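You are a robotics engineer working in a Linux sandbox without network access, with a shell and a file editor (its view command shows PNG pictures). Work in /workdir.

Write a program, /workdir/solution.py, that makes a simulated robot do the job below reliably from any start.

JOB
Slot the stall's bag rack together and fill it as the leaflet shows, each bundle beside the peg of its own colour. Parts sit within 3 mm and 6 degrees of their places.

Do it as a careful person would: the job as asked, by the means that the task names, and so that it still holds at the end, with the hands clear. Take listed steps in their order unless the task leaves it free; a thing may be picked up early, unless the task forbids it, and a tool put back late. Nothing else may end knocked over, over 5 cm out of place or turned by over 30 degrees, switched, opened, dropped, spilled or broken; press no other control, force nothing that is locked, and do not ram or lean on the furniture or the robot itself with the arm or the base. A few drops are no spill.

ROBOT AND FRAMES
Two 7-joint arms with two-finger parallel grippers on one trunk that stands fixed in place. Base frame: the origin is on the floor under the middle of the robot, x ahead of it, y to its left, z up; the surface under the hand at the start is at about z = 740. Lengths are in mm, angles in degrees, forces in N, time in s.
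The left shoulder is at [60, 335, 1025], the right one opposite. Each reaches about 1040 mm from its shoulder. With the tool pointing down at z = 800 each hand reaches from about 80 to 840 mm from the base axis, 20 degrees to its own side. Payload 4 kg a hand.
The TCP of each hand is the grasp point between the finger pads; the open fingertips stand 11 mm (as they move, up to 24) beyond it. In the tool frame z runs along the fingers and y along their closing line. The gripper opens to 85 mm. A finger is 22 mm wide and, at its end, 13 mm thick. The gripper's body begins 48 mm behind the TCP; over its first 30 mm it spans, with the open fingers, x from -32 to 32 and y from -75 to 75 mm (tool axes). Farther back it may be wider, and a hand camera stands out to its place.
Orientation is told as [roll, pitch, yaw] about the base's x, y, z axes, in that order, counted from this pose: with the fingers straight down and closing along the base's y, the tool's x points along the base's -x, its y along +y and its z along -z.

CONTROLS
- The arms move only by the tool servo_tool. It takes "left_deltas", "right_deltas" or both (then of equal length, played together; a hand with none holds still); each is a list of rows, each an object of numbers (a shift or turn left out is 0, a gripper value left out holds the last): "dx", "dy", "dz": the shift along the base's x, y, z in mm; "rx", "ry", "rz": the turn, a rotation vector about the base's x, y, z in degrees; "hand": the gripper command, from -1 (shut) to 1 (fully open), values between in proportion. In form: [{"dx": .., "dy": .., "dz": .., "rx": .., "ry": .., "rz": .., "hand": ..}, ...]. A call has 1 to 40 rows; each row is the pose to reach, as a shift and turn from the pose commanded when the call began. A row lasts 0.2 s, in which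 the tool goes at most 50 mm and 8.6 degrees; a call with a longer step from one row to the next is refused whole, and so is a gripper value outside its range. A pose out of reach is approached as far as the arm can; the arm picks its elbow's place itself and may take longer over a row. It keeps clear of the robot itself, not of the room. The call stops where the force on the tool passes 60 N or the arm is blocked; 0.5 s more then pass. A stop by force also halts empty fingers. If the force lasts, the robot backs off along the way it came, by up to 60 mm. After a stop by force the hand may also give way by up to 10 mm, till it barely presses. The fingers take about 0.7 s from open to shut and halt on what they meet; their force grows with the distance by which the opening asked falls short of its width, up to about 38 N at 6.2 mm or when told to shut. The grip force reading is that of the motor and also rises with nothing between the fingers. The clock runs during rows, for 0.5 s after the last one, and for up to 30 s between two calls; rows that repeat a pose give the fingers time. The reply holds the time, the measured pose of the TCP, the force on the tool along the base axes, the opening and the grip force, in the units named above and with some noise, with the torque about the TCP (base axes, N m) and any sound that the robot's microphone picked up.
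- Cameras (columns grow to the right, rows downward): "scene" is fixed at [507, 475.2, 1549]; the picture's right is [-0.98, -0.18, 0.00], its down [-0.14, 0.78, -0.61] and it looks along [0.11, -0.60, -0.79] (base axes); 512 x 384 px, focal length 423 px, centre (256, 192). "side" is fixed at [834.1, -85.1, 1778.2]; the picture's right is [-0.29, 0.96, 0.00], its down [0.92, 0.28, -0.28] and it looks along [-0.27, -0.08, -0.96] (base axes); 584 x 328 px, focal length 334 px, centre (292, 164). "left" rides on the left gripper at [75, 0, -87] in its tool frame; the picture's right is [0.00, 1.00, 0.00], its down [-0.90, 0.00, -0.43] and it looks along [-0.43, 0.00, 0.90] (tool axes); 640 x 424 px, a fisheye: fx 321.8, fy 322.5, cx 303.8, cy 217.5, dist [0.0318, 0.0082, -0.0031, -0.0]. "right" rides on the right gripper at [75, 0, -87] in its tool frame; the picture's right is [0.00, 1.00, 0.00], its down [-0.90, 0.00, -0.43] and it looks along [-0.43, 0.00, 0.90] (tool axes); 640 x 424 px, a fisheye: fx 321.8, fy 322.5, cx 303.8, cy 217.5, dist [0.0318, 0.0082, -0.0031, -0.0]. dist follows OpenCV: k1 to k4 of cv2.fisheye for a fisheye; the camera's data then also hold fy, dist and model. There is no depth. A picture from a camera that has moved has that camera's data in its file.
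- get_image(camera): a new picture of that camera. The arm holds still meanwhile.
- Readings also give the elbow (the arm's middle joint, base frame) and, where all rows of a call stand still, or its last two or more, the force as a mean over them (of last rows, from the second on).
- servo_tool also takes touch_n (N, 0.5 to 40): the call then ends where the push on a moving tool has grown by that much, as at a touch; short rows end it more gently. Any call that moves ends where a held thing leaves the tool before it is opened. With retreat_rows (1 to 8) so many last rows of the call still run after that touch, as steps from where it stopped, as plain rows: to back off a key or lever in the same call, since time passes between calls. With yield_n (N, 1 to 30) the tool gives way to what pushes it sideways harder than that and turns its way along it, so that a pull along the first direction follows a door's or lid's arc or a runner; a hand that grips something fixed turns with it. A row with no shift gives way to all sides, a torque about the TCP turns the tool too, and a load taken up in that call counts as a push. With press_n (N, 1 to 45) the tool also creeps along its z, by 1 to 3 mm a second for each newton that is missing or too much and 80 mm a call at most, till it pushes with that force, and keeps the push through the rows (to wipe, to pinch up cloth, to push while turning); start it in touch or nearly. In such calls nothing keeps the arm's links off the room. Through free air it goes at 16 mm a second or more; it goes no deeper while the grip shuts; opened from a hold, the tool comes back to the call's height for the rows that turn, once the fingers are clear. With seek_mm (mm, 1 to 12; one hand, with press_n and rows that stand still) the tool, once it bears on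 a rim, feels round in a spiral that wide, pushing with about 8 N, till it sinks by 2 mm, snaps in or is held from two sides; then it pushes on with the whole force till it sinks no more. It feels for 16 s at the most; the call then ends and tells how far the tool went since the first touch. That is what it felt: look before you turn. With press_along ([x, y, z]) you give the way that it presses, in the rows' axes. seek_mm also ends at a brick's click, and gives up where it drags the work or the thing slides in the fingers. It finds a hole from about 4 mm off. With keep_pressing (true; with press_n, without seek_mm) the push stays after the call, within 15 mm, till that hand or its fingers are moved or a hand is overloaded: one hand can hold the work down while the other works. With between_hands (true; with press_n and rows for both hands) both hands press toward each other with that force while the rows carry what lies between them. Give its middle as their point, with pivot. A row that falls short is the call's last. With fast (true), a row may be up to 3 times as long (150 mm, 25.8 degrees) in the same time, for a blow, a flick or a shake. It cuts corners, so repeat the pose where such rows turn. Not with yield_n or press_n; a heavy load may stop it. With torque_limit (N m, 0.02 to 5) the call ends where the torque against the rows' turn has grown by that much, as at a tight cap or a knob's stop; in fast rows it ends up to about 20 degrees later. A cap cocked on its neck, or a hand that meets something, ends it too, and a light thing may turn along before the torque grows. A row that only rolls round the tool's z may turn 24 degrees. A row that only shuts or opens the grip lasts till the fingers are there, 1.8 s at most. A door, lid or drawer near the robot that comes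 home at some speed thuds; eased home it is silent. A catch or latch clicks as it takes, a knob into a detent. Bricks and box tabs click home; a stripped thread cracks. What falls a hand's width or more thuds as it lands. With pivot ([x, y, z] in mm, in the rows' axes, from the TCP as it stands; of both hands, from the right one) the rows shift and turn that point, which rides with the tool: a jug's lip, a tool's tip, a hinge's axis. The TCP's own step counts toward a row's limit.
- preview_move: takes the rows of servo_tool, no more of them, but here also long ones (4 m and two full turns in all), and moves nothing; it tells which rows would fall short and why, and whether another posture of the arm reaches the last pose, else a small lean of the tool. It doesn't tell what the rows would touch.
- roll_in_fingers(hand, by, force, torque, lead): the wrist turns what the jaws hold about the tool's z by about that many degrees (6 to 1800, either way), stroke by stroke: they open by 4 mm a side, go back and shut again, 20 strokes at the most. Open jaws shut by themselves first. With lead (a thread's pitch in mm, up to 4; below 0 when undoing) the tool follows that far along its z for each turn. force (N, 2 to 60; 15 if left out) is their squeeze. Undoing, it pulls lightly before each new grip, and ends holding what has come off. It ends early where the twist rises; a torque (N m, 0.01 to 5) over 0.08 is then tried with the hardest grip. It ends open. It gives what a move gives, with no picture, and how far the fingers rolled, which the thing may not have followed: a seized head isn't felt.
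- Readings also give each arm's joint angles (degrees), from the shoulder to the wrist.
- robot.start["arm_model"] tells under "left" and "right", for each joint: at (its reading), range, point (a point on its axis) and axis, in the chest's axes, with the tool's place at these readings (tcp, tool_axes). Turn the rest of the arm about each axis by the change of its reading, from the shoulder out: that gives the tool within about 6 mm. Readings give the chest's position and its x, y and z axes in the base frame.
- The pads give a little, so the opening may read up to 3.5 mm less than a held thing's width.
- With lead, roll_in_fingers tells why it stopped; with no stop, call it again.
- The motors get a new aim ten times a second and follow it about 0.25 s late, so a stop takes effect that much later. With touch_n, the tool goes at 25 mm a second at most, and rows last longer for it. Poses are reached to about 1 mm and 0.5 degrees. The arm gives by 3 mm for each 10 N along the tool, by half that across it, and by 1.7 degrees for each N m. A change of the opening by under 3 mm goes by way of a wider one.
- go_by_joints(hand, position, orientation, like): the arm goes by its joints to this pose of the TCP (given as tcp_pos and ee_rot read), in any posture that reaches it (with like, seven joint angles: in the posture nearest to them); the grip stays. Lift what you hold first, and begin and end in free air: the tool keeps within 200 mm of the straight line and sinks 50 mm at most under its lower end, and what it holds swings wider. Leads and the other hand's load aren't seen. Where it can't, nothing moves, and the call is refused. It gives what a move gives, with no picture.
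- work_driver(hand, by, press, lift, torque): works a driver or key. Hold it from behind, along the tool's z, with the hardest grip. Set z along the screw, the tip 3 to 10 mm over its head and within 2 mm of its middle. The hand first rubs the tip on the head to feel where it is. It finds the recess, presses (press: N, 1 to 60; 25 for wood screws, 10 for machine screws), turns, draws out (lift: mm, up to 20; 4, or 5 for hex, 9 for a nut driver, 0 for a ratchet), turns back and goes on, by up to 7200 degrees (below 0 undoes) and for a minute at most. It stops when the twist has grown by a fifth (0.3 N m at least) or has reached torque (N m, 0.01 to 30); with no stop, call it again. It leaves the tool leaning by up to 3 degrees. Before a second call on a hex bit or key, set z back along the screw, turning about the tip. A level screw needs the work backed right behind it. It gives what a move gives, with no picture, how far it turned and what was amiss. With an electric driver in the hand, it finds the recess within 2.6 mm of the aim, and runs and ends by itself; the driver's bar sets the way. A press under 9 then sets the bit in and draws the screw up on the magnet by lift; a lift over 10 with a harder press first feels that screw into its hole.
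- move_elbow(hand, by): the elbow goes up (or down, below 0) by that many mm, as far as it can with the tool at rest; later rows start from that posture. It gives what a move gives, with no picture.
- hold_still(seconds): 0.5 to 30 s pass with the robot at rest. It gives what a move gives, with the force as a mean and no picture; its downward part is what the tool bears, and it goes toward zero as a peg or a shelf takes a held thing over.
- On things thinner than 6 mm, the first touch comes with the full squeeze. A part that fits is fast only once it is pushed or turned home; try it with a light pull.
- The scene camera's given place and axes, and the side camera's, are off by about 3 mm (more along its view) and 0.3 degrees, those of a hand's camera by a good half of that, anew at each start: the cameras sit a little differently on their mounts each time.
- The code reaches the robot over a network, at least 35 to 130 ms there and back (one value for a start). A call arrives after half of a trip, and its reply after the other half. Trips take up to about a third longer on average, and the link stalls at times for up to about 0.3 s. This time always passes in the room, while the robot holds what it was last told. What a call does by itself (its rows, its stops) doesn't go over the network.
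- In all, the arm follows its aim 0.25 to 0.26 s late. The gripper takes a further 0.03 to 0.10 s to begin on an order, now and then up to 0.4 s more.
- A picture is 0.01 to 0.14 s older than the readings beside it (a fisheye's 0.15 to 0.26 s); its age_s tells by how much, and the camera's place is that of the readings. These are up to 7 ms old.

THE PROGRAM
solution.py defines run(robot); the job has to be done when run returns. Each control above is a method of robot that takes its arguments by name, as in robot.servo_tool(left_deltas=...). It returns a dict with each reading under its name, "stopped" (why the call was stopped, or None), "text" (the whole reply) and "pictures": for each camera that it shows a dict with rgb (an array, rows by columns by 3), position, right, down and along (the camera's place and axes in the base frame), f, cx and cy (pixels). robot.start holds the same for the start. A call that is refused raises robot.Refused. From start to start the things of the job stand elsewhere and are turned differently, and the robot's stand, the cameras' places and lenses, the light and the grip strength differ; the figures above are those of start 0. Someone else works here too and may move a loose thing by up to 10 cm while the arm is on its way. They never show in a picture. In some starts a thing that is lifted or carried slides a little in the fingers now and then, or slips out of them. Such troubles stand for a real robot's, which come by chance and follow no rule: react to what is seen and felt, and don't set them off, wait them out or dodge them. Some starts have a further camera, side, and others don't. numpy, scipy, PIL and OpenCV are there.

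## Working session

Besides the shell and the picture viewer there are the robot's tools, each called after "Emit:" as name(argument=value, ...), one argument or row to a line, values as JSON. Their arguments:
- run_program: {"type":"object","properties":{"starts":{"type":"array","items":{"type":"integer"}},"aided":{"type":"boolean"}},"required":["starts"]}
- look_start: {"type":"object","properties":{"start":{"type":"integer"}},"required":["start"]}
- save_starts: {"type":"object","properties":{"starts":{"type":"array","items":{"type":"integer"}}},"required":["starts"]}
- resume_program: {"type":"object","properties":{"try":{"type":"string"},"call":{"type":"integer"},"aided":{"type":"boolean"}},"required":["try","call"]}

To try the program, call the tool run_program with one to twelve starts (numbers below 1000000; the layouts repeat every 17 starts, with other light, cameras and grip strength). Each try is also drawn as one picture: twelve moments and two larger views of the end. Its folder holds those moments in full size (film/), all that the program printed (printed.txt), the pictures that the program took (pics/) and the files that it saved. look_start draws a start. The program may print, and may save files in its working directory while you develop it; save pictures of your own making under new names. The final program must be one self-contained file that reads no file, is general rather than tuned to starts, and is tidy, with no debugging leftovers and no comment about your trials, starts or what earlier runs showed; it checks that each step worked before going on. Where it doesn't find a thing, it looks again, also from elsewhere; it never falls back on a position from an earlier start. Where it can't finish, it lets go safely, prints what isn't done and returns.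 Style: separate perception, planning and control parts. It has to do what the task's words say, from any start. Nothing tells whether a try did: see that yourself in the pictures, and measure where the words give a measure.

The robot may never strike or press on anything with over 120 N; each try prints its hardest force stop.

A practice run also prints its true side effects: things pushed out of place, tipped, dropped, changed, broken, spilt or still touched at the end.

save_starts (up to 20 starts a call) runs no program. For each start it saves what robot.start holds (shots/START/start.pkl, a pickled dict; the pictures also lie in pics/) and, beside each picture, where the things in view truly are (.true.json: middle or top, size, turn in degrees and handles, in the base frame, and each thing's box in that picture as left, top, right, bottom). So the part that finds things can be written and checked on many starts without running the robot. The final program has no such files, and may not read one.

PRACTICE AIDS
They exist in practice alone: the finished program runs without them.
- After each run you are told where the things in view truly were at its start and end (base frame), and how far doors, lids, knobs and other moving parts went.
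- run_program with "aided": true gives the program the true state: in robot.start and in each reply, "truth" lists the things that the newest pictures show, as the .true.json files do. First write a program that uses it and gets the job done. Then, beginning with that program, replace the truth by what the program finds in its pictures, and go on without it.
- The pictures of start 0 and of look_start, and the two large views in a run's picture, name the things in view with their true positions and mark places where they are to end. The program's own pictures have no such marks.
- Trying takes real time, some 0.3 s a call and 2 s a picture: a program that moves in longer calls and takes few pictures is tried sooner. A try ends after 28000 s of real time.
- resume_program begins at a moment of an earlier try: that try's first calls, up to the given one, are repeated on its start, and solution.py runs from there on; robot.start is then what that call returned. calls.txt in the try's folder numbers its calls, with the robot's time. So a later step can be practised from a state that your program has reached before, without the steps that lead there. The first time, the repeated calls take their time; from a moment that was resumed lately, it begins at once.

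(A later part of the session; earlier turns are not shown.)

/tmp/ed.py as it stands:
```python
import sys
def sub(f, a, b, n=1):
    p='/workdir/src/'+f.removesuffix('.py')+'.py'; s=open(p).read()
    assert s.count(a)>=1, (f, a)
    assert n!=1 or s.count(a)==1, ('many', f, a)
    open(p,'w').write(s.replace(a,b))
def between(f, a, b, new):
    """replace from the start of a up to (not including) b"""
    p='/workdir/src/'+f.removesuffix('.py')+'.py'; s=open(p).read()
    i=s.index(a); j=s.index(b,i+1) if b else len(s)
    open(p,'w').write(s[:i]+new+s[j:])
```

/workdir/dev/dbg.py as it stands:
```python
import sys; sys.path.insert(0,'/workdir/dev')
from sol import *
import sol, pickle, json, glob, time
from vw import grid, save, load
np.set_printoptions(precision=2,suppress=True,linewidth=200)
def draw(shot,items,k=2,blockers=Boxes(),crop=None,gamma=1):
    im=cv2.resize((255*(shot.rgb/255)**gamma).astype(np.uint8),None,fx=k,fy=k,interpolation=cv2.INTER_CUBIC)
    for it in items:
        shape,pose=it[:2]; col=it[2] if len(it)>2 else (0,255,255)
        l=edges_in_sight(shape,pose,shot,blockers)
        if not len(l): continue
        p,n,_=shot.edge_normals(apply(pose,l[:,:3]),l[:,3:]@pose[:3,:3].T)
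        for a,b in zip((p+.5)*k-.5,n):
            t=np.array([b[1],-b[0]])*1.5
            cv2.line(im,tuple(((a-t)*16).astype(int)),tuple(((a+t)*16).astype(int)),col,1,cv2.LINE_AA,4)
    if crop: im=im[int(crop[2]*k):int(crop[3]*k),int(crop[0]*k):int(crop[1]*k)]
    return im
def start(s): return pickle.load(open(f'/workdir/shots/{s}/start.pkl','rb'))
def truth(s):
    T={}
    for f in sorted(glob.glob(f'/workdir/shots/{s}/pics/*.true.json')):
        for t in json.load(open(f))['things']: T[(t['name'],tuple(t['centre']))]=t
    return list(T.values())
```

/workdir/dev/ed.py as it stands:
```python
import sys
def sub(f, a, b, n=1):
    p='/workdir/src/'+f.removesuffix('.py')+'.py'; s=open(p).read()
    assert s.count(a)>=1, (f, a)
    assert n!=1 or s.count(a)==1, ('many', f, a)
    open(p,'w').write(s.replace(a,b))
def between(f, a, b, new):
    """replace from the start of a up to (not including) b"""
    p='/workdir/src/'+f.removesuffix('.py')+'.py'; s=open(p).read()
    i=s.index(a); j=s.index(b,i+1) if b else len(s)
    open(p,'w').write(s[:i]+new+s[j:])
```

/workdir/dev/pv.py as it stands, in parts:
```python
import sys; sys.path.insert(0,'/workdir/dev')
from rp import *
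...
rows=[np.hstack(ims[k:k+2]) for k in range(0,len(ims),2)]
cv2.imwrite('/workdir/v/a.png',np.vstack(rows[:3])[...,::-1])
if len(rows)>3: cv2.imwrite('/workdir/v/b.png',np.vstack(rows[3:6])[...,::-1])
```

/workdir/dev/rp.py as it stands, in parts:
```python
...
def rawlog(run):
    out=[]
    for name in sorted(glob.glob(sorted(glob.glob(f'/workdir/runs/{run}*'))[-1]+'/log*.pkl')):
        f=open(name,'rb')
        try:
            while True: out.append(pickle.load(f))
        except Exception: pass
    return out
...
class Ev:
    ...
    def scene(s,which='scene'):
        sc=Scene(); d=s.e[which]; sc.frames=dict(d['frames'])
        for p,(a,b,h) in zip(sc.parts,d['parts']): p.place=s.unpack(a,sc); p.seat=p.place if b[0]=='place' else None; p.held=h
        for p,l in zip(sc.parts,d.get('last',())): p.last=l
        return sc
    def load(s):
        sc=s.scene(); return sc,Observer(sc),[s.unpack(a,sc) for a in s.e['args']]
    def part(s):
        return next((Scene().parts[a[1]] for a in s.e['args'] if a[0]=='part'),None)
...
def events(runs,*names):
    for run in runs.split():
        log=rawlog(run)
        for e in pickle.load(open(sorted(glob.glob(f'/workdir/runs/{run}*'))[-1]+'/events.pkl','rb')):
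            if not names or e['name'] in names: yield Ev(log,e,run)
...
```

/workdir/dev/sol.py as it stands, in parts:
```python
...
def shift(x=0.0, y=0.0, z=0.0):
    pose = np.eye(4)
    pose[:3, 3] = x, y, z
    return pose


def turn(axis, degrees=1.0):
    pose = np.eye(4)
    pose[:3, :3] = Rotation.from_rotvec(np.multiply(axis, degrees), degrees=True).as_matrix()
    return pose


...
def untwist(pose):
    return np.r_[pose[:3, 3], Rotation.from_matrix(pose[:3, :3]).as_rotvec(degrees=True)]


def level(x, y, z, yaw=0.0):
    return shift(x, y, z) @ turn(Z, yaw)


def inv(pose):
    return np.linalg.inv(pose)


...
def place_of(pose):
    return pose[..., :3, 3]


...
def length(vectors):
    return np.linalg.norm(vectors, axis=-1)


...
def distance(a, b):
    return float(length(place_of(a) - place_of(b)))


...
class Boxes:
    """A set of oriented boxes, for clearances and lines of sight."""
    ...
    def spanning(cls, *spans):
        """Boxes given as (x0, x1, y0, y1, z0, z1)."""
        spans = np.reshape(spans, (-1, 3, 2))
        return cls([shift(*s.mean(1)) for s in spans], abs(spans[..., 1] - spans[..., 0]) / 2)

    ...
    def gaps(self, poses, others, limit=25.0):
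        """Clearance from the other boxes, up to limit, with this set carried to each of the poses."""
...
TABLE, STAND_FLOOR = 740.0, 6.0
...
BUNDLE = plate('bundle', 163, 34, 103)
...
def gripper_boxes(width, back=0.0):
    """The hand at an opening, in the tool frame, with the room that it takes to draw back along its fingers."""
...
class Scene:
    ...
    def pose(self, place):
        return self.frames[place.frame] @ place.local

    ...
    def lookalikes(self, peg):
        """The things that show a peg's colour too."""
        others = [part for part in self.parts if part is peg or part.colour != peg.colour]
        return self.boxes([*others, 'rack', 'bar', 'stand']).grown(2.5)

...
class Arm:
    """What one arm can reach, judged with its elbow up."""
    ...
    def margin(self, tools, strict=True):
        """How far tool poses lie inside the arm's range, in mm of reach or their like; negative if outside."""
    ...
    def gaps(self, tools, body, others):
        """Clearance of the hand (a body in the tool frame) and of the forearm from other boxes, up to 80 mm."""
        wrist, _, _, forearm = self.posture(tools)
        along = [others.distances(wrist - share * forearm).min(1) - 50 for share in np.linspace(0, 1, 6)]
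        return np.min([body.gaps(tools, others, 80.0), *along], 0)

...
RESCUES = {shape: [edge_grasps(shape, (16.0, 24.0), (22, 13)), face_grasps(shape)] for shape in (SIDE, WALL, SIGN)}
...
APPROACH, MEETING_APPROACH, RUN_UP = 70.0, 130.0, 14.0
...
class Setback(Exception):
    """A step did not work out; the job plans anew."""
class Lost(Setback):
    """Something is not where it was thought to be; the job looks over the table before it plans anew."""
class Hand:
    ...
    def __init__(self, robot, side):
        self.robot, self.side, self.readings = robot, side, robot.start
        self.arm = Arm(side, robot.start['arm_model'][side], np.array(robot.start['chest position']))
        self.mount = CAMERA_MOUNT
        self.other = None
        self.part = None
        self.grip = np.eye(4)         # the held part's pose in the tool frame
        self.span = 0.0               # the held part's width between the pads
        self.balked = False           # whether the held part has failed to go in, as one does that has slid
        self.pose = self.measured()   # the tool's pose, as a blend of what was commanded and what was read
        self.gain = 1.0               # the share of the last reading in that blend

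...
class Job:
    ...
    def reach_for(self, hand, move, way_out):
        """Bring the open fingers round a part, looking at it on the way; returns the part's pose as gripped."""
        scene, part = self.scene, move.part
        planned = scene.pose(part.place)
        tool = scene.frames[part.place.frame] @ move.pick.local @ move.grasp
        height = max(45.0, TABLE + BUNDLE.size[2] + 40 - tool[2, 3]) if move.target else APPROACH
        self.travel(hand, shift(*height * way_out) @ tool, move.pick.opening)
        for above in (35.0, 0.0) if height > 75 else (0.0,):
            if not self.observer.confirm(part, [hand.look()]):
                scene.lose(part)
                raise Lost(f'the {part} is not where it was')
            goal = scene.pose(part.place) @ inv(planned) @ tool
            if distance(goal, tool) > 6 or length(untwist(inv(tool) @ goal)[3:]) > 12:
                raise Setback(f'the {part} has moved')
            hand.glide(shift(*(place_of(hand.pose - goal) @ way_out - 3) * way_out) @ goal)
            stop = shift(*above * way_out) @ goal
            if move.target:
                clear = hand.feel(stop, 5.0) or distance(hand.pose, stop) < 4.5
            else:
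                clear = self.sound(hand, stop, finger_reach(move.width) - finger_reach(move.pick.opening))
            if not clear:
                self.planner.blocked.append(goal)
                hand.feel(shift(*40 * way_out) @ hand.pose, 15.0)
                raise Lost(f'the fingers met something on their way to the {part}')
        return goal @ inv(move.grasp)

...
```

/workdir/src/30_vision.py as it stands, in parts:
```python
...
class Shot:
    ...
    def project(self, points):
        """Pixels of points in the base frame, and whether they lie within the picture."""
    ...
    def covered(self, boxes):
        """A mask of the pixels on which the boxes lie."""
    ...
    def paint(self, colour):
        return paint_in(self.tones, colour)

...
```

View /workdir/runs/026_start185/film.png

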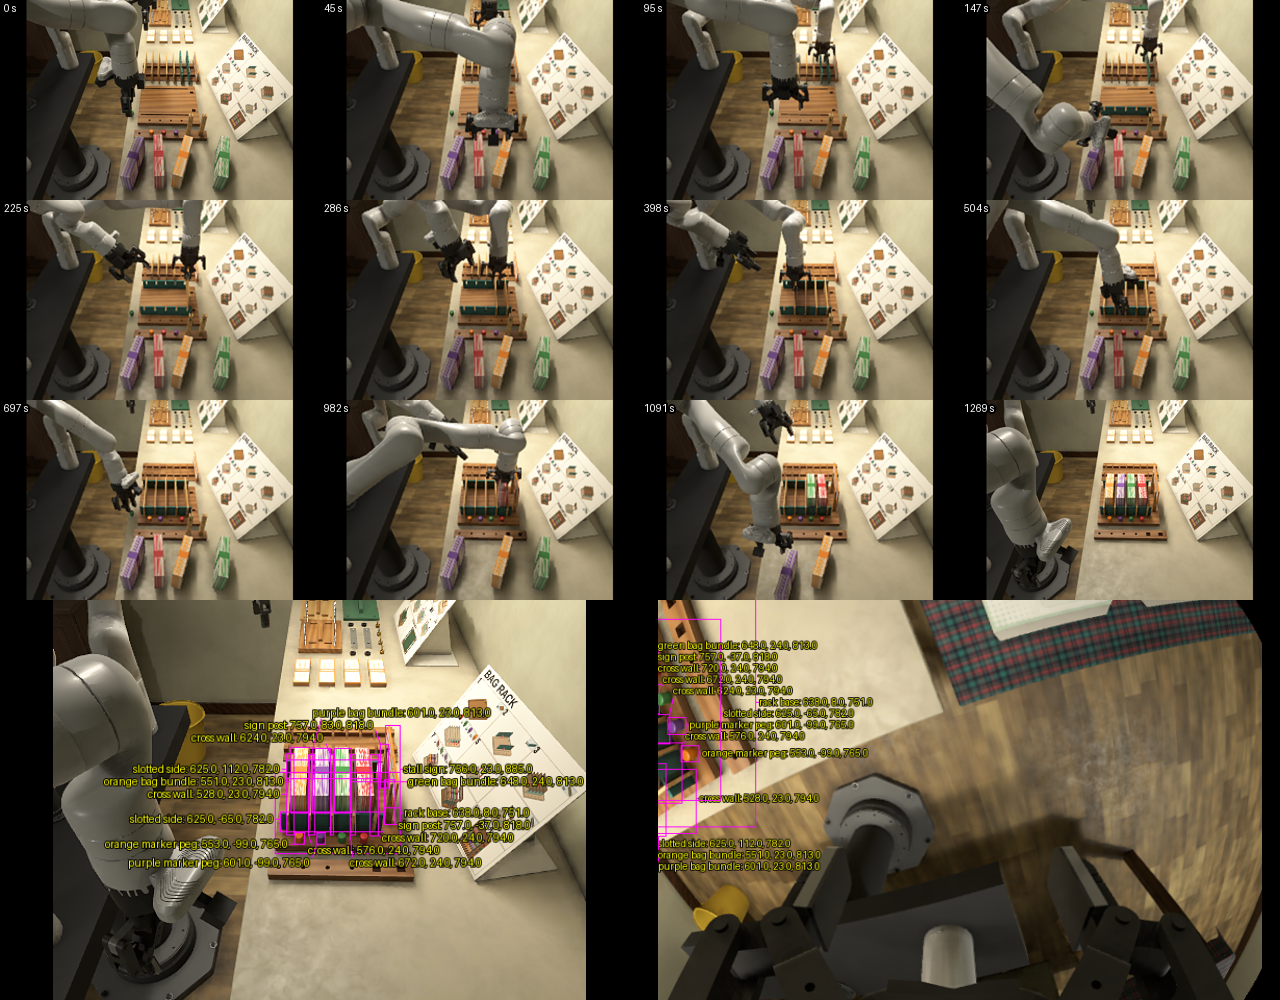

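```bash
cd /workdir; f=runs/026_start185/dbg.txt; sed -n '120,132p;178,196p;260,280p;322,345p' $f | cut -c1-190; echo; grep -n -B8 -A8 "Setback" runs/026_start171/dbg.txt | cut -c1-190
```

```text
[197]    in hand wall 71 (0.73, array([ 0.1,  0.6, -0. ])) (0.83, array([ 1. ,  2. , -0.4])) 
[197]    home [ 0.1  0.8 -0.6 -0.2 -0.   0. ]
[198]    servo left [ -0.1  -0.1 -15.    0.   -0.    0. ] [ 0.  -0.8  0.5] stopped in row 4 (left hand): the force on the tool changed by as much as was asked; the c
[202]    register [(0.82, 311, array([-0.2,  1.4,  0.1, -0. ])), (0.76, 316, array([ 0. , -2.6, -0.3,  0.3]))]
[202]    verify wall 0.82 139 [ 0.2  0.4 -0.2  0.8 -0.4 -0.1]
[202] MOVE green peg right pick  ('rack', [122.0, 24.0, 10.0], (0.0, np.float64(0.0))) pad [-0.  0.  5.] [ 0.2  0.  -1. ] 3 t 471.7
[205]    confirm green peg (0.61, 36, array([ 0.6, -0.4, -0. ,  0. , -0. ,  0. ]))
[208]    confirm green peg (0.68, 44, array([   9.1,   -0.8,  -13.7, -122.9,    8.9,  123.1]))
[208] Setback: the green peg has moved
[208] MOVE purple peg right pick  ('rack', [122.0, -24.0, 10.0], (0.0, np.float64(0.0))) pad [0. 0. 5.] [-0.2  0.  -1. ] 4 t 485.4
[211]    confirm purple peg (0.93, 29, array([ 1.3, -1. , -0. , -0. ,  0. ,  0. ]))
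[214]    confirm purple peg (0.91, 35, array([-0.2, -0.3, -0.1,  0. ,  0. ,  0. ]))
[217]    width 18.8
[281]    in hand red peg 11 (1.0, array([-0.1, -0.1, -0. ])) (1.0, array([ 3.4, -4.2, -0. ])) 
[281]    home [ 0.6  0.6 -1.2  0.1 -0.  -0. ]
[282]    servo right [ -0.1  -0.2 -15.1  -0.    0.   -0. ] [ 0.5 -0.5  0.2] stopped in row 6 (right hand): the force on the tool changed by as much as was asked; the 
[286]    register [(0.85, 243, array([ 0.4, -0.1,  0.7, -0.1])), (0.79, 478, array([-1.4, -0.5,  1.7, -0.1]))]
[286]    verify red peg 0.96 23 [-0.2  0.4 -0.2 -0.1 -0.  -0. ]
[286] MOVE green peg right pick  None pad [-2.  0.  5.] [ 1.  0. -0.] 14 t 641.1
[289]    confirm green peg (0.61, 57, array([-0.2, -1.5, 12.9,  1.8, -0. ,  0. ]))
[289] Setback: the green peg has moved
[289] MOVE green peg right pick  None pad [2. 0. 5.] [-1.  0. -0.] 15 t 660.8
[292]    confirm green peg (0.92, 36, array([ -14.4,    0.2,   -2.1,  117.2,   -9.8, -126.3]))
[292] Setback: the green peg has moved
[292] MOVE green peg right pick  ('rack', [122.0, 24.0, 10.0], (0.0, np.float64(0.0))) pad [0. 0. 5.] [-0.2  0.  -1. ] 5 t 680.5
[295]    confirm green peg (0.61, 33, array([ 4.3,  0.2, -0. ,  0. ,  0. ,  0. ]))
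[298]    confirm green peg (0.57, 35, array([ 0. , -0.8, -0. ,  0. ,  0. ,  0. ]))
[301]    width 18.8
[307]    register [(0.8, 350, array([-1. , -1.1,  0.6,  0. ])), (0.84, 499, array([-0.6, -0.5,  1.1, -0.2]))]
[307]    in hand green peg 66 (0.39, array([-0.4, -0.6, -0. ])) (0.6, array([ 2.8, -4.1, -0. ])) SLID
[307]    change [ 4.6 -0.9 -3.9  0.   0.  -0. ]
[310]    register [(0.8, 367, array([ 0.2, -1. , -0.5,  0.1])), (0.83, 500, array([ 0.4,  0.6,  0.6, -0.2]))]
[388]    home [-0.8 -0.4  1.2 -0.2 -0.1 -0. ]
[389]    servo left [  7.8  -0.1 -11.9   0.1   0.3  -0. ] [-0.2  0.9  0.8] stopped in row 7 (left hand): the force on the tool changed by as much as was asked; the c
[393]    register [(0.86, 340, array([-0.4,  0.5, -0.6,  0.1])), (0.82, 535, array([-0.8, -1.6, -1.5,  0.1]))]
[393]    verify sign 0.86 186 [ 0.1 -0.1  1.  -0.5  0.2  0. ]
[393] MOVE red bundle right pick  ('rack', [0.0, 72.0, 52.0], (36.0, np.float64(0.0))) pad [-1.  0. 36.] [ 0.4  0.  -0.9] 29 t 861.9
[395]    band None
[395]    confirm red bundle None
[395] Setback: the red bundle is not where it was
[419]    confirm post (0.79, 163, array([ 0. ,  0.2, -0.2, -0.3,  0.1, -0.1]))
[419]    confirm post (0.71, 84, array([-0.8, -0.1,  0. , -0.3, -0.1, -0.2]))
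[419]    confirm sign (0.79, 252, array([-0.5, -0.5,  0.1, -0.5, -0.2, -0. ]))
[419]    band 1.0
[419]    confirm green bundle (0.81, 685, array([-0. ,  0. , -0.1,  0. ,  0.1, -0.1]))
[419]    band 1.0
[419]    confirm purple bundle (0.78, 711, array([-0.1,  0.3, -0.5,  0.3,  0. , -0.5]))
[419]    band 1.0
[419]    confirm orange bundle (0.77, 748, array([-0.2, -0. , -0.3,  0. ,  0. , -0.2]))
[419] missing [] ['table', 'rack', 'leaflet', 'bar', 'stand']
[419] MOVE red bundle right pick  ('rack', [0.0, 72.0, 52.0], (36.0, np.float64(0.0))) pad [ 1.  0. 36.] [-0.4  0.  -0.9] 29 t 911.4
[422]    band 1.0
[422]    confirm red bundle (0.43, 56, array([-1.1,  0.4, -0.1, -0. , -0. , -0.1]))
[487]    register [(0.8, 326, array([0.1, 0. , 0.3, 0. ])), (0.82, 501, array([-1.3, -1. ,  1.3, -0.5]))]
[487]    in hand green bundle 116 (0.72, array([ 0.1, -0.1, -0. ])) (0.71, array([ 0.2,  0. , -0.2])) 
[487]    home [ 0.3 -0.4 -0.2  0.1 -0.1 -0. ]
[491]    register [(0.8, 450, array([-0.2, -0.4, -0.7, -0. ])), (0.82, 508, array([-1.4, -1.1,  1.1, -0.6]))]
[491]    verify green bundle 0.81 176 [-1.1 -0.4  0.1  0.  -0.   0.2]
[491] MOVE purple bundle right pick  ('rack', [0.0, -24.0, 52.0], (0.0, np.float64(0.04))) pad [-0.  0. 36.] [ 0.  0. -1.] 7 t 1075.1
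[494]    band 1.0
[494]    confirm purple bundle (0.57, 65, array([-0.9,  0.6, -0.2, -0. , -0. , -0.4]))
[496]    servo right [ -1.7   0.2 -12.5   0.1   0.2  -0.3] [-1.   0.5  0.2] stopped in row 8 (right hand): the force on the tool changed by as much as was asked; the 
[497] Setback: the fingers met something on their way to the purple bundle
[521]    confirm post (0.81, 134, array([-1.2,  0.1, -0.1, -0.3, -0.1, -1.6]))
[521]    confirm post (0.74, 94, array([-0.4, -0.1,  0.2,  0. , -0.3, -0.3]))
[521]    confirm sign (0.76, 205, array([-1. ,  0.1,  0.2, -0.1,  0.1, -0.2]))
[521]    band 0.0
[521]    band 1.0
[521]    confirm orange bundle (0.81, 755, array([ 0. ,  0.1, -0.6,  0.1, -0. , -0. ]))
[521] missing [] ['table', 'rack', 'leaflet', 'bar', 'stand']
[521] MOVE purple bundle right pick  ('rack', [0.0, -24.0, 52.0], (0.0, np.float64(-0.04))) pad [-40.   0.  36.] [ 0.  0. -1.] 10 t 1134.4
[524]    band 1.0
[524]    confirm purple bundle (0.67, 61, array([-0.6,  1.1, -0.3, -0. , -0.2, -0.2]))
[527]    width 34.0
[533]    register [(0.81, 356, array([ 0.1, -0.5, -0.5,  0. ])), (0.8, 552, array([-0.8, -0.9,  1.9, -0.2]))]
[533]    in hand purple bundle 173 (0.76, array([ 0.1, -2.3,  0.1])) (0.81, array([-0.2, -2.6,  0.3])) 
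[533]    change [ 0.3  0.2 -1.8 -0.2 -0.1 -0. ]

165-[286]    in hand wall 86 (0.92, array([-0.1,  0.4, -0.1])) (0.84, array([-0.1,  0.8, -0.2])) 
166-[286]    home [-0.1  0.3 -0.   0.2  0.1  0.4]
167-[287]    servo left [ -0.1   0.2 -15.    0.    0.   -0.1] [-0.1 -0.4  0.7] stopped in row 5 (left hand): the force on the tool changed by as much as was asked; the c
168-[291]    register [(0.86, 330, array([ 0.4,  1.9, -0. ,  0.2])), (0.81, 304, array([-0.8,  0.5,  0.9,  0.3]))]
169-[291]    verify wall 0.88 117 [-0.8 -0.1 -0.1  0.3 -0.4  0.2]
170-[291] MOVE green peg right pick  ('rack', [122.0, 24.0, 10.0], (0.0, np.float64(0.0))) pad [-0.  0.  5.] [ 0.2  0.  -1. ] 3 t 636.0
171-[294]    confirm green peg (1.0, 36, array([ 1.3,  1.1, -0.1,  0. ,  0. ,  0. ]))
172-[297]    confirm green peg None
173:[297] Setback: the green peg is not where it was
174-[322]    confirm red peg (0.98, 145, array([-0.5,  0.1, -0.6,  0. ,  0. ,  0. ]))
175-[322]    confirm purple peg (0.92, 265, array([-0.5, -0.2, -0.6, -0. , -0. ,  0. ]))
176-[322]    confirm orange peg (0.98, 249, array([-0.3, -0.5, -0.1, -0. ,  0. ,  0. ]))
177-[322]    confirm post (0.82, 287, array([-0. ,  0.1, -0.1,  0.1, -0. ,  0.1]))
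178-[322]    confirm post (0.8, 289, array([-0.2, -0. ,  0.2,  0.2,  0.1, -0.4]))
179-[322]    confirm sign (0.78, 492, array([-0.3,  1.4,  1.2,  2.7,  0. ,  1.1]))
180-[322]    band 1.0
181-[322]    confirm red bundle (0.85, 667, array([ 0.3, -0.2, -0.2, -0. ,  0.1, -0.1]))
```

```bash
cd /workdir; for r in 176 181; do grep -n -B10 -A14 "laid down" runs/026_start$r/dbg.txt | cut -c1-190; echo; done; grep -A12 "LOST purple" runs/026_start181/dbg.txt | cut -c1-190
```

```text
1-[23] missing [] ['table', 'rack', 'leaflet', 'bar', 'stand']
2-[23] MOVE purple peg right pick  None pad [-3. -0. -1.] [ 1. -0. -0.] 107 t 48.8
3-[25]    confirm purple peg (0.83, 35, array([ 0.1,  0.2,  1.3,  1.5, -0.2,  0. ]))
4-[28]    servo right [-0.6  1.  -1.5  0.  -0.1  0. ] [0.8 0.7 0.3] stopped in row 6 (right hand): the force on the tool changed by as much as was asked; the 
5-[28]    sounded [-0.7  0.8  2.3  0.1 -0.2  0. ] 1.0
6-[30]    width 18.9
7-[34]    servo right [ -1.1  -0.5 -16.1  -0.1   0.4   0.1] [-0.9 -0.5  0.8] stopped in row 8 (right hand): the force on the tool changed by as much as was asked; the 
8:[36] Setback: the purple peg had to be laid down
9-[60]    confirm side (0.79, 548, array([ 0.4, -0.5, -0. , -0. ,  0. ,  0.4]))
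10-[60]    confirm side (0.76, 472, array([ 0. , -0.6,  0.1, -0.3, -0. ,  0.3]))
11-[60]    confirm wall (0.86, 406, array([-0.8, -0.8,  0.1, -0.6,  0. ,  0.4]))
12-[60]    confirm wall (0.88, 397, array([-0.9, -0.5,  0.2, -0. , -0.1,  0.3]))
13-[60]    confirm wall (0.83, 404, array([-3.2, -0.7,  0. , -0.3, -0. ,  0.3]))
14-[60]    confirm wall (0.87, 404, array([-0.7, -0.5, -0. , -0.1, -0.1,  0.4]))
15-[60]    confirm wall (0.86, 406, array([-2.1, -0.6,  0. , -0.1, -0. ,  0.2]))
16-[60]    confirm red peg (0.99, 241, array([-0.3,  0.1, -0.1,  0. ,  0. ,  0. ]))
17-[60]    confirm green peg (0.9, 279, array([ 0.3,  0. , -0.7, -0. ,  0. ,  0. ]))
18-[60]    confirm orange peg (0.97, 238, array([-0.2, -0.7,  0.3, -0. ,  0. ,  0. ]))
19-[60]    confirm post (0.79, 306, array([ 0. ,  0.1,  0.2, -0.1,  0. ,  0.1]))
20-[60]    confirm post (0.71, 362, array([ 0. ,  0.1,  0.1,  0. ,  0.1, -0.1]))
21-[60]    confirm sign (0.78, 374, array([ 1. ,  1.3,  0.3,  3. , -0.1,  0.1]))
22-[60]    band 1.0

1-[23] missing [] ['table', 'rack', 'leaflet', 'bar', 'stand']
2-[23] MOVE red peg right pick  None pad [-3.  0. -4.] [ 1.  0. -0.] 108 t 52.9
3-[25]    confirm red peg (0.73, 37, array([ 0.1,  0.8,  1.1, -0.1, -0.1, -0. ]))
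4-[28]    sounded [ 0.5  0.8  2.7  0.1 -0.1 -0.2] 1.0
5-[30]    width 19.1
6-[34]    servo right [  0.6   0.5 -14.9  -0.1   0.2   0.2] [ 0.1  0.1 -0.2] stopped in row 8 (right hand): the force on the tool changed by as much as was asked; the 
7:[36] Setback: the red peg had to be laid down
8-[60]    confirm side (0.86, 547, array([-0. ,  0.4, -0.1,  0.3, -0.1,  0.2]))
9-[60]    confirm side (0.85, 472, array([ 0.1,  0.2, -0.1, -0.2,  0. ,  0.1]))
10-[60]    confirm wall (0.9, 417, array([ 0.1,  0.1,  0.2, -0. ,  0. ,  0.2]))
11-[60]    confirm wall (0.9, 456, array([-0.4,  0.1,  0.1, -0. , -0. ,  0.1]))
12-[60]    confirm wall (0.91, 448, array([-0.5,  0.1,  0. , -0. , -0.1,  0.2]))
13-[60]    confirm wall (0.87, 421, array([-0.4,  0.3, -0.1,  0.2, -0.1,  0.2]))
14-[60]    confirm wall (0.89, 429, array([-0.5,  0.3,  0. ,  0.1, -0.1,  0.1]))
15-[60]    confirm green peg (0.92, 209, array([ 0.1, -1. , -0.3, -0. ,  0. ,  0. ]))
16-[60]    confirm purple peg (0.99, 255, array([ 0. ,  0.6, -0.5, -0. ,  0. ,  0. ]))
17-[60]    confirm orange peg (0.99, 242, array([-0.1, -0.5, -0.2, -0. ,  0. ,  0. ]))
18-[60]    confirm post (0.78, 281, array([ 0. ,  0.1, -0. , -0. , -0. ,  0. ]))
19-[60]    confirm post (0.67, 347, array([ 0.1, -0. , -0.1, -0. ,  0. ,  0. ]))
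20-[60]    confirm sign (0.81, 443, array([0.3, 1.9, 0.3, 3.1, 0.1, 0. ]))
21-[60]    band 1.0

[547] LOST purple bundle width 0.2 at [ 348. -409. 1003.]
[547] Setback: the purple bundle slipped out
[569]    confirm post (0.84, 128, array([ 0.5, -0.4, -0.1,  0.4, -0. , -0.3]))
[569]    confirm post (0.78, 109, array([-0.5, -0.2,  0. , -0.2,  0. , -0.1]))
[569]    confirm sign (0.82, 205, array([ 0.8, -0.1,  0.5,  0.1, -0. , -0.3]))
[569]    band 1.0
[569]    confirm orange bundle (0.81, 767, array([ 0. ,  0.1,  0.1, -0.1,  0. , -0.1]))
[569] missing [] ['table', 'rack', 'leaflet', 'bar', 'stand']
[569] MOVE purple bundle right pick  ('rack', [0.0, -24.0, 52.0], (0.0, np.float64(-0.04))) pad [-40.   0.  36.] [ 0.  0. -1.] 10 t 1173.3
[572]    band 1.0
[572]    confirm purple bundle (0.76, 58, array([ 0.5,  0.7,  0.1, -0. ,  0.2,  0.1]))
[575]    width 34.0
[581]    register [(0.81, 340, array([-0.9,  0.2, -0.5, -0.2])), (0.85, 422, array([ 0.1,  0.2,  0.1, -0.3]))]
```

```bash
cd /workdir/dev; cat pv.py; cat > /tmp/b1.py <<'E'
import sys; sys.path.insert(0,'/workdir/dev')
from rp import *
ims=[]
for run,ids in (('026_start185',(205,208,289,292,295,298)),('026_start171',(294,297))):
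  for e in events(run,'confirm'):
    if e.i in ids:
        sc,ob,(part,shots)=e.load(); sh=shots[0]; p=sc.pose(part.place); af=e.scene('after'); q=af.parts[sc.parts.index(part)].place
        u,v=sh.project(place_of(p))[0].astype(int); h=50
        crop=lambda im:cv2.resize(np.ascontiguousarray(im[max(v-h,0):v+h,max(u-h,0):u+h]),(240,240),interpolation=cv2.INTER_CUBIC)
        a=crop(sh.rgb); b=crop(np.uint8(255*np.dstack([sh.paint('green'),sh.covered(sc.lookalikes(part))*.5,sh.masked*.5])))
        cv2.putText(a,f'{run[-3:]} {e.i}',(5,18),0,.6,(255,255,0),2)
        ims.append(np.vstack([a,b])); print(run,e.i,place_of(p).round(),p[:3,2].round(1),part.place.frame, sh.tones[v,u].round(2), sh.rgb[v,u])
im=np.vstack([np.hstack(ims[:4]),np.hstack(ims[4:])]); cv2.imwrite('/workdir/v/a.png',im[...,::-1])
E
OMP_NUM_THREADS=1 python3 /tmp/b1.py; cat ../src/30_vision.py | sed -n 1,110p
```

```text
import sys; sys.path.insert(0,'/workdir/dev')
from rp import *
log=rawlog(sys.argv[1]); ids=eval(sys.argv[2])
ims=[]
for i in ids:
    if log[i][0]=='get_image': 
        im=pic(log,i)['rgb'].copy(); cv2.putText(im,str(i),(5,20),0,.7,(255,255,0),2); ims.append(im)
if len(ims)%2: ims.append(0*ims[0])
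rows=[np.hstack(ims[k:k+2]) for k in range(0,len(ims),2)]
cv2.imwrite('/workdir/v/a.png',np.vstack(rows[:3])[...,::-1])
if len(rows)>3: cv2.imwrite('/workdir/v/b.png',np.vstack(rows[3:6])[...,::-1])
026_start185 205 [467. -59. 764.] [0. 0. 1.] table [-0.49 -0.31 -0.27] [103 160  93]
026_start185 208 [467. -60. 764.] [ 0. -0.  1.] table [-0.54 -0.35 -0.53] [ 71 117  64]
026_start185 289 [477. -62. 748.] [-1.   0.1  0. ] rack [-0.   -0.02 -0.32] [111 100  78]
026_start185 292 [465. -59. 748.] [-1.   0.2  0. ] table [-0.55 -0.39 -0.5 ] [55 92 46]
026_start185 295 [467. -60. 764.] [-0.1  0.   1. ] table [-0.43 -0.24 -0.08] [105 152  95]
026_start185 298 [471. -59. 765.] [-0.1  0.   1. ] table [-0.54 -0.45 -0.8 ] [45 75 35]
026_start171 294 [ 420. -242.  764.] [0. 0. 1.] table [-0.38 -0.17 -0.15] [112 149 104]
026_start171 297 [ 422. -240.  764.] [ 0. -0.  1.] table [-0.    0.01  0.08] [196 176 148]

# ======================================================================================================
# Perception: pictures and model fitting
# ======================================================================================================

def sample(image, pixels):
    """Bilinear look-up at any array of (column, row) pairs."""
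    flat = pixels.reshape(-1, 2).astype(np.float32)
    padded = np.pad(flat, ((0, -len(flat) % 1024 + 1024), (0, 0))).reshape(-1, 1024, 2)
    values = cv2.remap(image, padded, None, cv2.INTER_LINEAR, borderMode=cv2.BORDER_REPLICATE)
    return values.reshape(-1, *image.shape[2:])[:len(flat)].reshape(pixels.shape[:-1] + image.shape[2:])


def tones_of(rgb):
    """Log red over green, log blue over green and log brightness, each counted from the table's."""
    logs = np.log(cv2.GaussianBlur(rgb, (0, 0), 0.7) + 8)
    tones = np.dstack([logs[..., 0] - logs[..., 1], logs[..., 2] - logs[..., 1], logs.max(2)])
    few, table = tones[::4, ::4].reshape(-1, 3), np.array([0.08, -0.17, 5.15])
    for reach in (0.16, 0.09):
        near = (length(few[:, :2] - table[:2]) < reach) & (abs(few[:, 2] - table[2]) < 0.45)
        if near.mean() > 0.04:
            table = np.median(few[near], 0)
    tones[..., 2] += 0.2 * ramp(rgb.max(2), 245, 253)                  # clipped pixels are brighter than they read
    return (tones - table).astype(np.float32)


def ramp(values, zero, one):
    return np.clip((values - zero) / (one - zero), 0, 1).astype(np.float32)


def paint_in(tones, colour, faint=False):
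    """How likely tones are to show a paint; faint also accepts it mixed with white."""
    hue, least, gloss = PAINTS[colour]
    off_hue = abs(wrap(np.degrees(np.arctan2(tones[..., 1], tones[..., 0])) - hue))
    saturation = length(tones[..., :2])
    vivid = ramp(saturation + gloss * tones[..., 2], least - 0.07, least + 0.07)
    if faint:
        vivid = ramp(saturation, 0.07, 0.15) * ramp(tones[..., 2], -0.15, 0.05)
    return ramp(off_hue, 32, 22) * vivid * ramp(tones[..., 2], -1.6, -1.3)


class Shot:
    """One picture, with its camera and the parts of the robot that stand in its way."""

    def __init__(self, picture, robot_boxes=Boxes(), pose=None):
        self.rgb = np.asarray(picture['rgb'], np.uint8)
        self.focal = np.array([picture['f'], picture.get('fy', picture['f'])], float)
        self.centre = np.array([picture['cx'], picture['cy']], float)
        self.fisheye = np.array(picture['dist'], float) if picture.get('model') == 'fisheye' else None
        if pose is None:
            axes = np.stack([picture['right'], picture['down'], picture['along']], 1)
            pose = shift(*picture['position']) @ turn(Rotation.from_matrix(axes).as_rotvec(degrees=True))
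        self.pose = pose
        apart = robot_boxes.distances(self.eye[None])[0] > 12
        self.robot_boxes = Boxes(robot_boxes.poses[apart], robot_boxes.halves[apart])
        tone = cv2.GaussianBlur(np.log(np.float32(self.rgb) + 40), (0, 0), 0.6)
        tone += 1.5 * (tone - tone.mean(2, keepdims=True))             # woods differ more in hue than in light
        gx, gy = (cv2.Sobel(tone, cv2.CV_32F, dx, 1 - dx, scale=0.125) for dx in (1, 0))
        self.gradient = [np.int16(np.clip(g, -3, 3) * 1e4) for g in (gx, gy)]
        self.tensor = np.dstack([(gx * gx).sum(2), (gx * gy).sum(2), (gy * gy).sum(2)])
        self.tones = tones_of(np.float32(self.rgb))

    @property
    def eye(self):
        return place_of(self.pose)

    def moved(self, by):
        shot = copy.copy(self)
        shot.pose, shot.robot_boxes = by @ self.pose, self.robot_boxes.at(by)
        return shot

    def project(self, points):
        """Pixels of points in the base frame, and whether they lie within the picture."""
        local = (points - self.eye) @ self.pose[:3, :3]
        across, depth = length(local[..., :2]), local[..., 2]
        if self.fisheye is None:
            scale = 1 / np.maximum(depth, 1e-3)
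        else:
            theta = np.arctan2(across, depth)
            k, t = self.fisheye, theta * theta
            scale = theta * (1 + t * (k[0] + t * (k[1] + t * (k[2] + t * k[3])))) / np.maximum(across, 1e-9)
        pixels = self.centre + self.focal * local[..., :2] * scale[..., None]
        size = np.array(self.rgb.shape[1::-1])
        return pixels, ((pixels > 3) & (pixels < size - 4)).all(-1) & (depth > 0.5 * across)

    def rays(self, pixels):
        """Directions in the base frame of the rays through pixels."""
        flat = (np.asarray(pixels, float) - self.centre) / self.focal
        radius = length(flat)[..., None]
        if self.fisheye is None:
            theta = np.arctan(radius)
        else:
            angles = np.linspace(0, 1.3, 200)
            theta = np.interp(radius, angles * np.polyval([*self.fisheye[::-1], 1], angles ** 2), angles)
        return np.concatenate([unit(flat) * np.sin(theta), np.cos(theta)], -1) @ self.pose[:3, :3].T

    def covered(self, boxes):
        """A mask of the pixels on which the boxes lie."""
        mask = np.zeros(self.rgb.shape[:2], np.uint8)
        corners = boxes.corners().reshape(-1, 8, 3)
        shares = np.linspace(0, 1, 7)[:, None, None, None]
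        ends = [corners[:, [a for a in range(8) for bit in (1, 2, 4) if not a & bit]],
                corners[:, [a | bit for a in range(8) for bit in (1, 2, 4) if not a & bit]]]
        for points in np.moveaxis(ends[0] + shares * (ends[1] - ends[0]), 0, 1).reshape(len(corners), 84, 3):
            points = points[angle(points - self.eye, self.pose[:3, 2]) < 76]
            if len(points) > 2:
                cv2.fillConvexPoly(mask, cv2.convexHull(np.round(self.project(points)[0]).astype(np.int32)), 1)
        return mask > 0

    @cached_property
```

View /workdir/v/a.png

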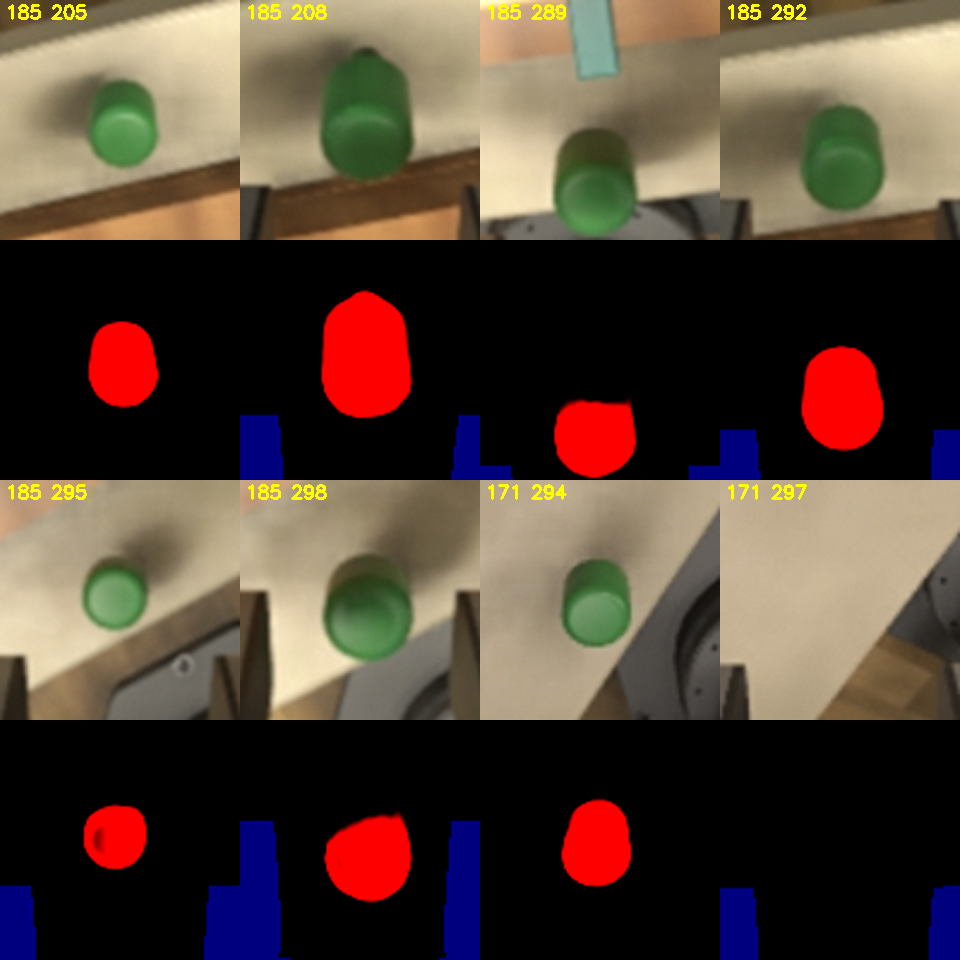

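```bash
cd /workdir; cp -r src dev/src_bak12; python3 - <<'E'
import sys; sys.path.insert(0,'dev')
from ed import *
sub('70_job',"""            if distance(goal, tool) > 6 or length(untwist(inv(tool) @ goal)[3:]) > 12:
                raise Setback(f'the {part} has moved')
""","""            if length(untwist(inv(tool) @ goal)[3:]) > 12:
                raise Lost(f'the {part} seems to have turned')
            if distance(goal, tool) > 6:
                raise Setback(f'the {part} has moved')
""")
E
grep -n -A22 "def find_table_edge" dev/src_bak9/*.py | cut -d- -f3- | cut -c1-150; grep -n "TOP\b\|table_edge" dev/src_bak9/*.py | cut -c1-190; sed -n 58,107p src/50_reach.py; cat dev/inj.py | head -60
```

```text
dev/src_bak9/35_find.py:191:def find_table_edge(table, shots, known):
    """The table's frame, from where its map begins and from the edge that the pictures show there."""
    points, room = table
    inner = points[room > 30]
    x, y = np.transpose([(inner[inner[:, 1] == y, 0].min() - 32, y) for y in np.unique(inner[:, 1])])
    guess = level(np.median(x), y.min() + 450, TABLE)
    guess = sweep(TOP, guess, shots, (21, 0, 0, 0, 0, 4), (1.5, 1, 1, 1, 1, 0.25), known)
    return best_of([fit(TOP, guess, shots, np.array([3, 0, 0, 0, 0, 0.3]), known)], 0.4, 60)


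class PegView:
    """The rays that pass close by a place, each with the likelihood that it shows a peg's colour."""

    def __init__(self, colour, centre, shots, blockers, lookalikes):
        grid = np.stack(np.meshgrid(*[np.arange(-34, 35, 2.0)] * 2), -1).reshape(-1, 2)
        grid = grid[length(grid) < 33]
        self.blockers, self.eyes, rows = blockers, [shot.eye for shot in shots], []
        for index, shot in enumerate(shots):
            points = apply(shift(*centre) @ turn(swing(Z, shot.eye - centre)), np.c_[grid, 0 * grid[:, 0]])
            points = points[shot.sees(points + 8 * unit(shot.eye - points), blockers.grown(1.0))]
            pixels = shot.project(points)[0]
            clear = sample(np.float32(shot.covered(lookalikes)), pixels) < 0.1
            rows.append(np.c_[points, unit(points - shot.eye), sample(shot.paint(colour), pixels),
dev/src_bak9/20_shapes.py:156:TOP = Shape('table', Boxes.spanning((0, 1500, -1500, 1500, -TABLE, 0)), segment((0, -450, 0), (0, 450, 0), 10.0))
dev/src_bak9/35_find.py:191:def find_table_edge(table, shots, known):
dev/src_bak9/35_find.py:197:    guess = sweep(TOP, guess, shots, (21, 0, 0, 0, 0, 4), (1.5, 1, 1, 1, 1, 0.25), known)
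dev/src_bak9/35_find.py:198:    return best_of([fit(TOP, guess, shots, np.array([3, 0, 0, 0, 0, 0.3]), known)], 0.4, 60)

    def yaw_and_lean(self, tool, spin=None):
        """A tool pose as a yaw, counted on through the last joint's range, and a lean from the vertical."""
        lean = swing(-Z, tool[:3, 2])
        yaw = yaw_of(turn(-lean) @ tool @ DOWN)
        wrist, _, usual, _ = self.posture(tool)
        out = wrist - self.shoulder
        near = 180 + np.degrees(np.arctan2(out[1], out[0])) + (usual if spin is None else spin)
        return near + wrap(yaw - near), lean

    def between(self, start, goal, shares, spin=None):
        """Tool poses on the way from start to goal, turning the way round that the last joint allows."""
        (yaw0, lean0), (yaw1, lean1) = self.yaw_and_lean(start, spin), self.yaw_and_lean(goal)
        if angle(start[:3, 1], goal[:3, 1]) < 12 and spin is None:
            yaw1 = yaw0 + wrap(yaw1 - yaw0)
        shares = np.asarray(shares, float)[:, None]
        turns = (Rotation.from_rotvec(lean0 + shares * (lean1 - lean0), degrees=True)
                 * Rotation.from_rotvec((yaw0 + shares * (yaw1 - yaw0)) * Z, degrees=True))
        poses = np.tile(np.eye(4), (len(shares), 1, 1))
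        poses[:, :3, :3] = turns.as_matrix() @ DOWN[:3, :3]
        poses[:, :3, 3] = place_of(start) + shares * (place_of(goal) - place_of(start))
        return poses


def line(start, goal, count=12):
    """Poses on the straight way from start to goal."""
    return np.array([start @ twist(share * untwist(inv(start) @ goal)) for share in np.linspace(0, 1, count)])


def turned_between(poses):
    steps = poses[1:, :3, :3] @ poses[:-1, :3, :3].transpose(0, 2, 1)
    return np.degrees(Rotation.from_matrix(steps).magnitude())


def resample(poses, mm, degrees):
    """Rows along a finely sampled path, none longer than mm or degrees, eased in and out."""
    effort = np.maximum(length(np.diff(place_of(poses), axis=0)) / mm, turned_between(poses) / degrees)
    effort = np.r_[0, np.cumsum(effort + 1e-9)]
    total = effort[-1]
    if total <= 2.5:
        marks = np.linspace(0, total, int(np.ceil(total)) + 1)[1:]
    else:
        marks = np.r_[np.linspace(0.5, total - 0.5, int(np.ceil(total - 1)) + 1), total]
    rows = []
    for mark in marks:
        i = int(np.clip(np.searchsorted(effort, mark), 1, len(effort) - 1))
        share = (mark - effort[i - 1]) / (effort[i] - effort[i - 1])
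        rows.append(poses[i - 1] @ twist(share * untwist(inv(poses[i - 1]) @ poses[i])))
    return np.array(rows)

_sight = Job.sight
def sight(self, hand, target, option, watched):
    goal, seen = _sight(self, hand, target, option, watched)
    off = {'red': -2.8, 'purple': 2.8}.get(hand.part.colour, 0) * (target.frame == 'rack')
    return shift(*off * self.scene.frames['rack'][:3, 0]) @ goal, seen
Job.sight = sight
```

```bash
cd /workdir/dev; cat > /tmp/b2.py <<'E'
import sys; sys.path.insert(0,'/workdir/dev')
from rp import *
import time
sol.print=lambda *a,**k:None
log=rawlog('025_start165'); st=log[0][2]
arms=[Arm(s,st['arm_model'][s],np.array(st['chest position'])) for s in('left','right')]
g=RESCUES[BUNDLE][0]; print(len(g.poses))
for edge in (290,370,450):
  for y in (-300,-420,-540):
    row=[]
    for yaw in (0,30,60,90,120,150):
        pose=level(edge+15,y,TABLE+17,yaw)@turn(X,90)
        tools=pose@g.poses
        obst=Boxes.spanning((edge,1500,-1500,1500,TABLE-100,TABLE))
        gap=gripper_boxes(46,APPROACH).gaps(tools,obst,10.)
        ok=gap>2
        m=[np.minimum(a.margin(tools[ok],s),a.margin(tools[ok]@shift(z=-APPROACH),s)) for a in arms[1:] for s in (True,False)]
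        row.append('%d:%s'%(ok.sum(),'/'.join('%d(%d)'%((x>1).sum(),x.max(initial=-999)) for x in m)))
    print(edge,y,*row)
E
OMP_NUM_THREADS=1 python3 /tmp/b2.py; python3 - <<'E'
import pickle
import sys; sys.path.insert(0,'/workdir/dev')
from rp import *
st=rawlog('026_start185')[0][2]; m=st['arm_model']['right']; print(m['range'],m['at'])
E
```

```text
960
290 -300 124:0(-84)/0(-54) 155:10(46)/14(82) 241:2(16)/7(46) 382:0(-88)/0(-58) 241:1(3)/7(35) 155:10(56)/14(86)
290 -420 124:0(-84)/0(-54) 155:10(56)/14(79) 241:1(4)/6(22) 382:0(-88)/0(-58) 241:2(16)/7(46) 155:10(55)/14(64)
290 -540 124:0(-84)/0(-54) 155:6(25)/7(45) 241:0(-7)/5(22) 382:0(-88)/0(-58) 241:2(16)/2(46) 155:2(5)/5(21)
370 -300 124:0(-4)/32(25) 155:17(57)/23(78) 241:7(64)/7(64) 382:0(-8)/4(21) 241:6(72)/7(85) 155:15(91)/23(100)
370 -420 124:0(-4)/29(25) 155:17(80)/23(113) 241:5(67)/5(96) 382:0(-8)/4(21) 241:7(71)/7(71) 155:17(71)/23(83)
370 -540 124:0(-4)/20(25) 155:11(40)/11(99) 241:5(24)/5(87) 382:0(-8)/2(21) 241:2(52)/2(102) 155:6(42)/12(99)
450 -300 124:38(58)/38(105) 155:51(56)/59(90) 241:59(48)/69(71) 382:4(59)/76(59) 241:58(63)/69(71) 155:49(80)/59(90)
450 -420 124:36(72)/36(105) 155:49(65)/57(102) 241:43(52)/67(80) 382:4(48)/76(75) 241:59(52)/69(77) 155:47(61)/55(90)
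450 -540 124:20(35)/28(73) 155:13(31)/40(122) 241:5(16)/27(74) 382:2(15)/58(77) 241:39(42)/52(77) 155:29(56)/40(81)
[[-175.0, 175.0], [-126.0, 126.0], [-175.0, 175.0], [2.0, 145.0], [-175.0, 175.0], [-117.0, 117.0], [-175.0, 175.0]] [-15.7, 31.34, -49.41, 87.42, 24.45, 72.54, 143.03]
```

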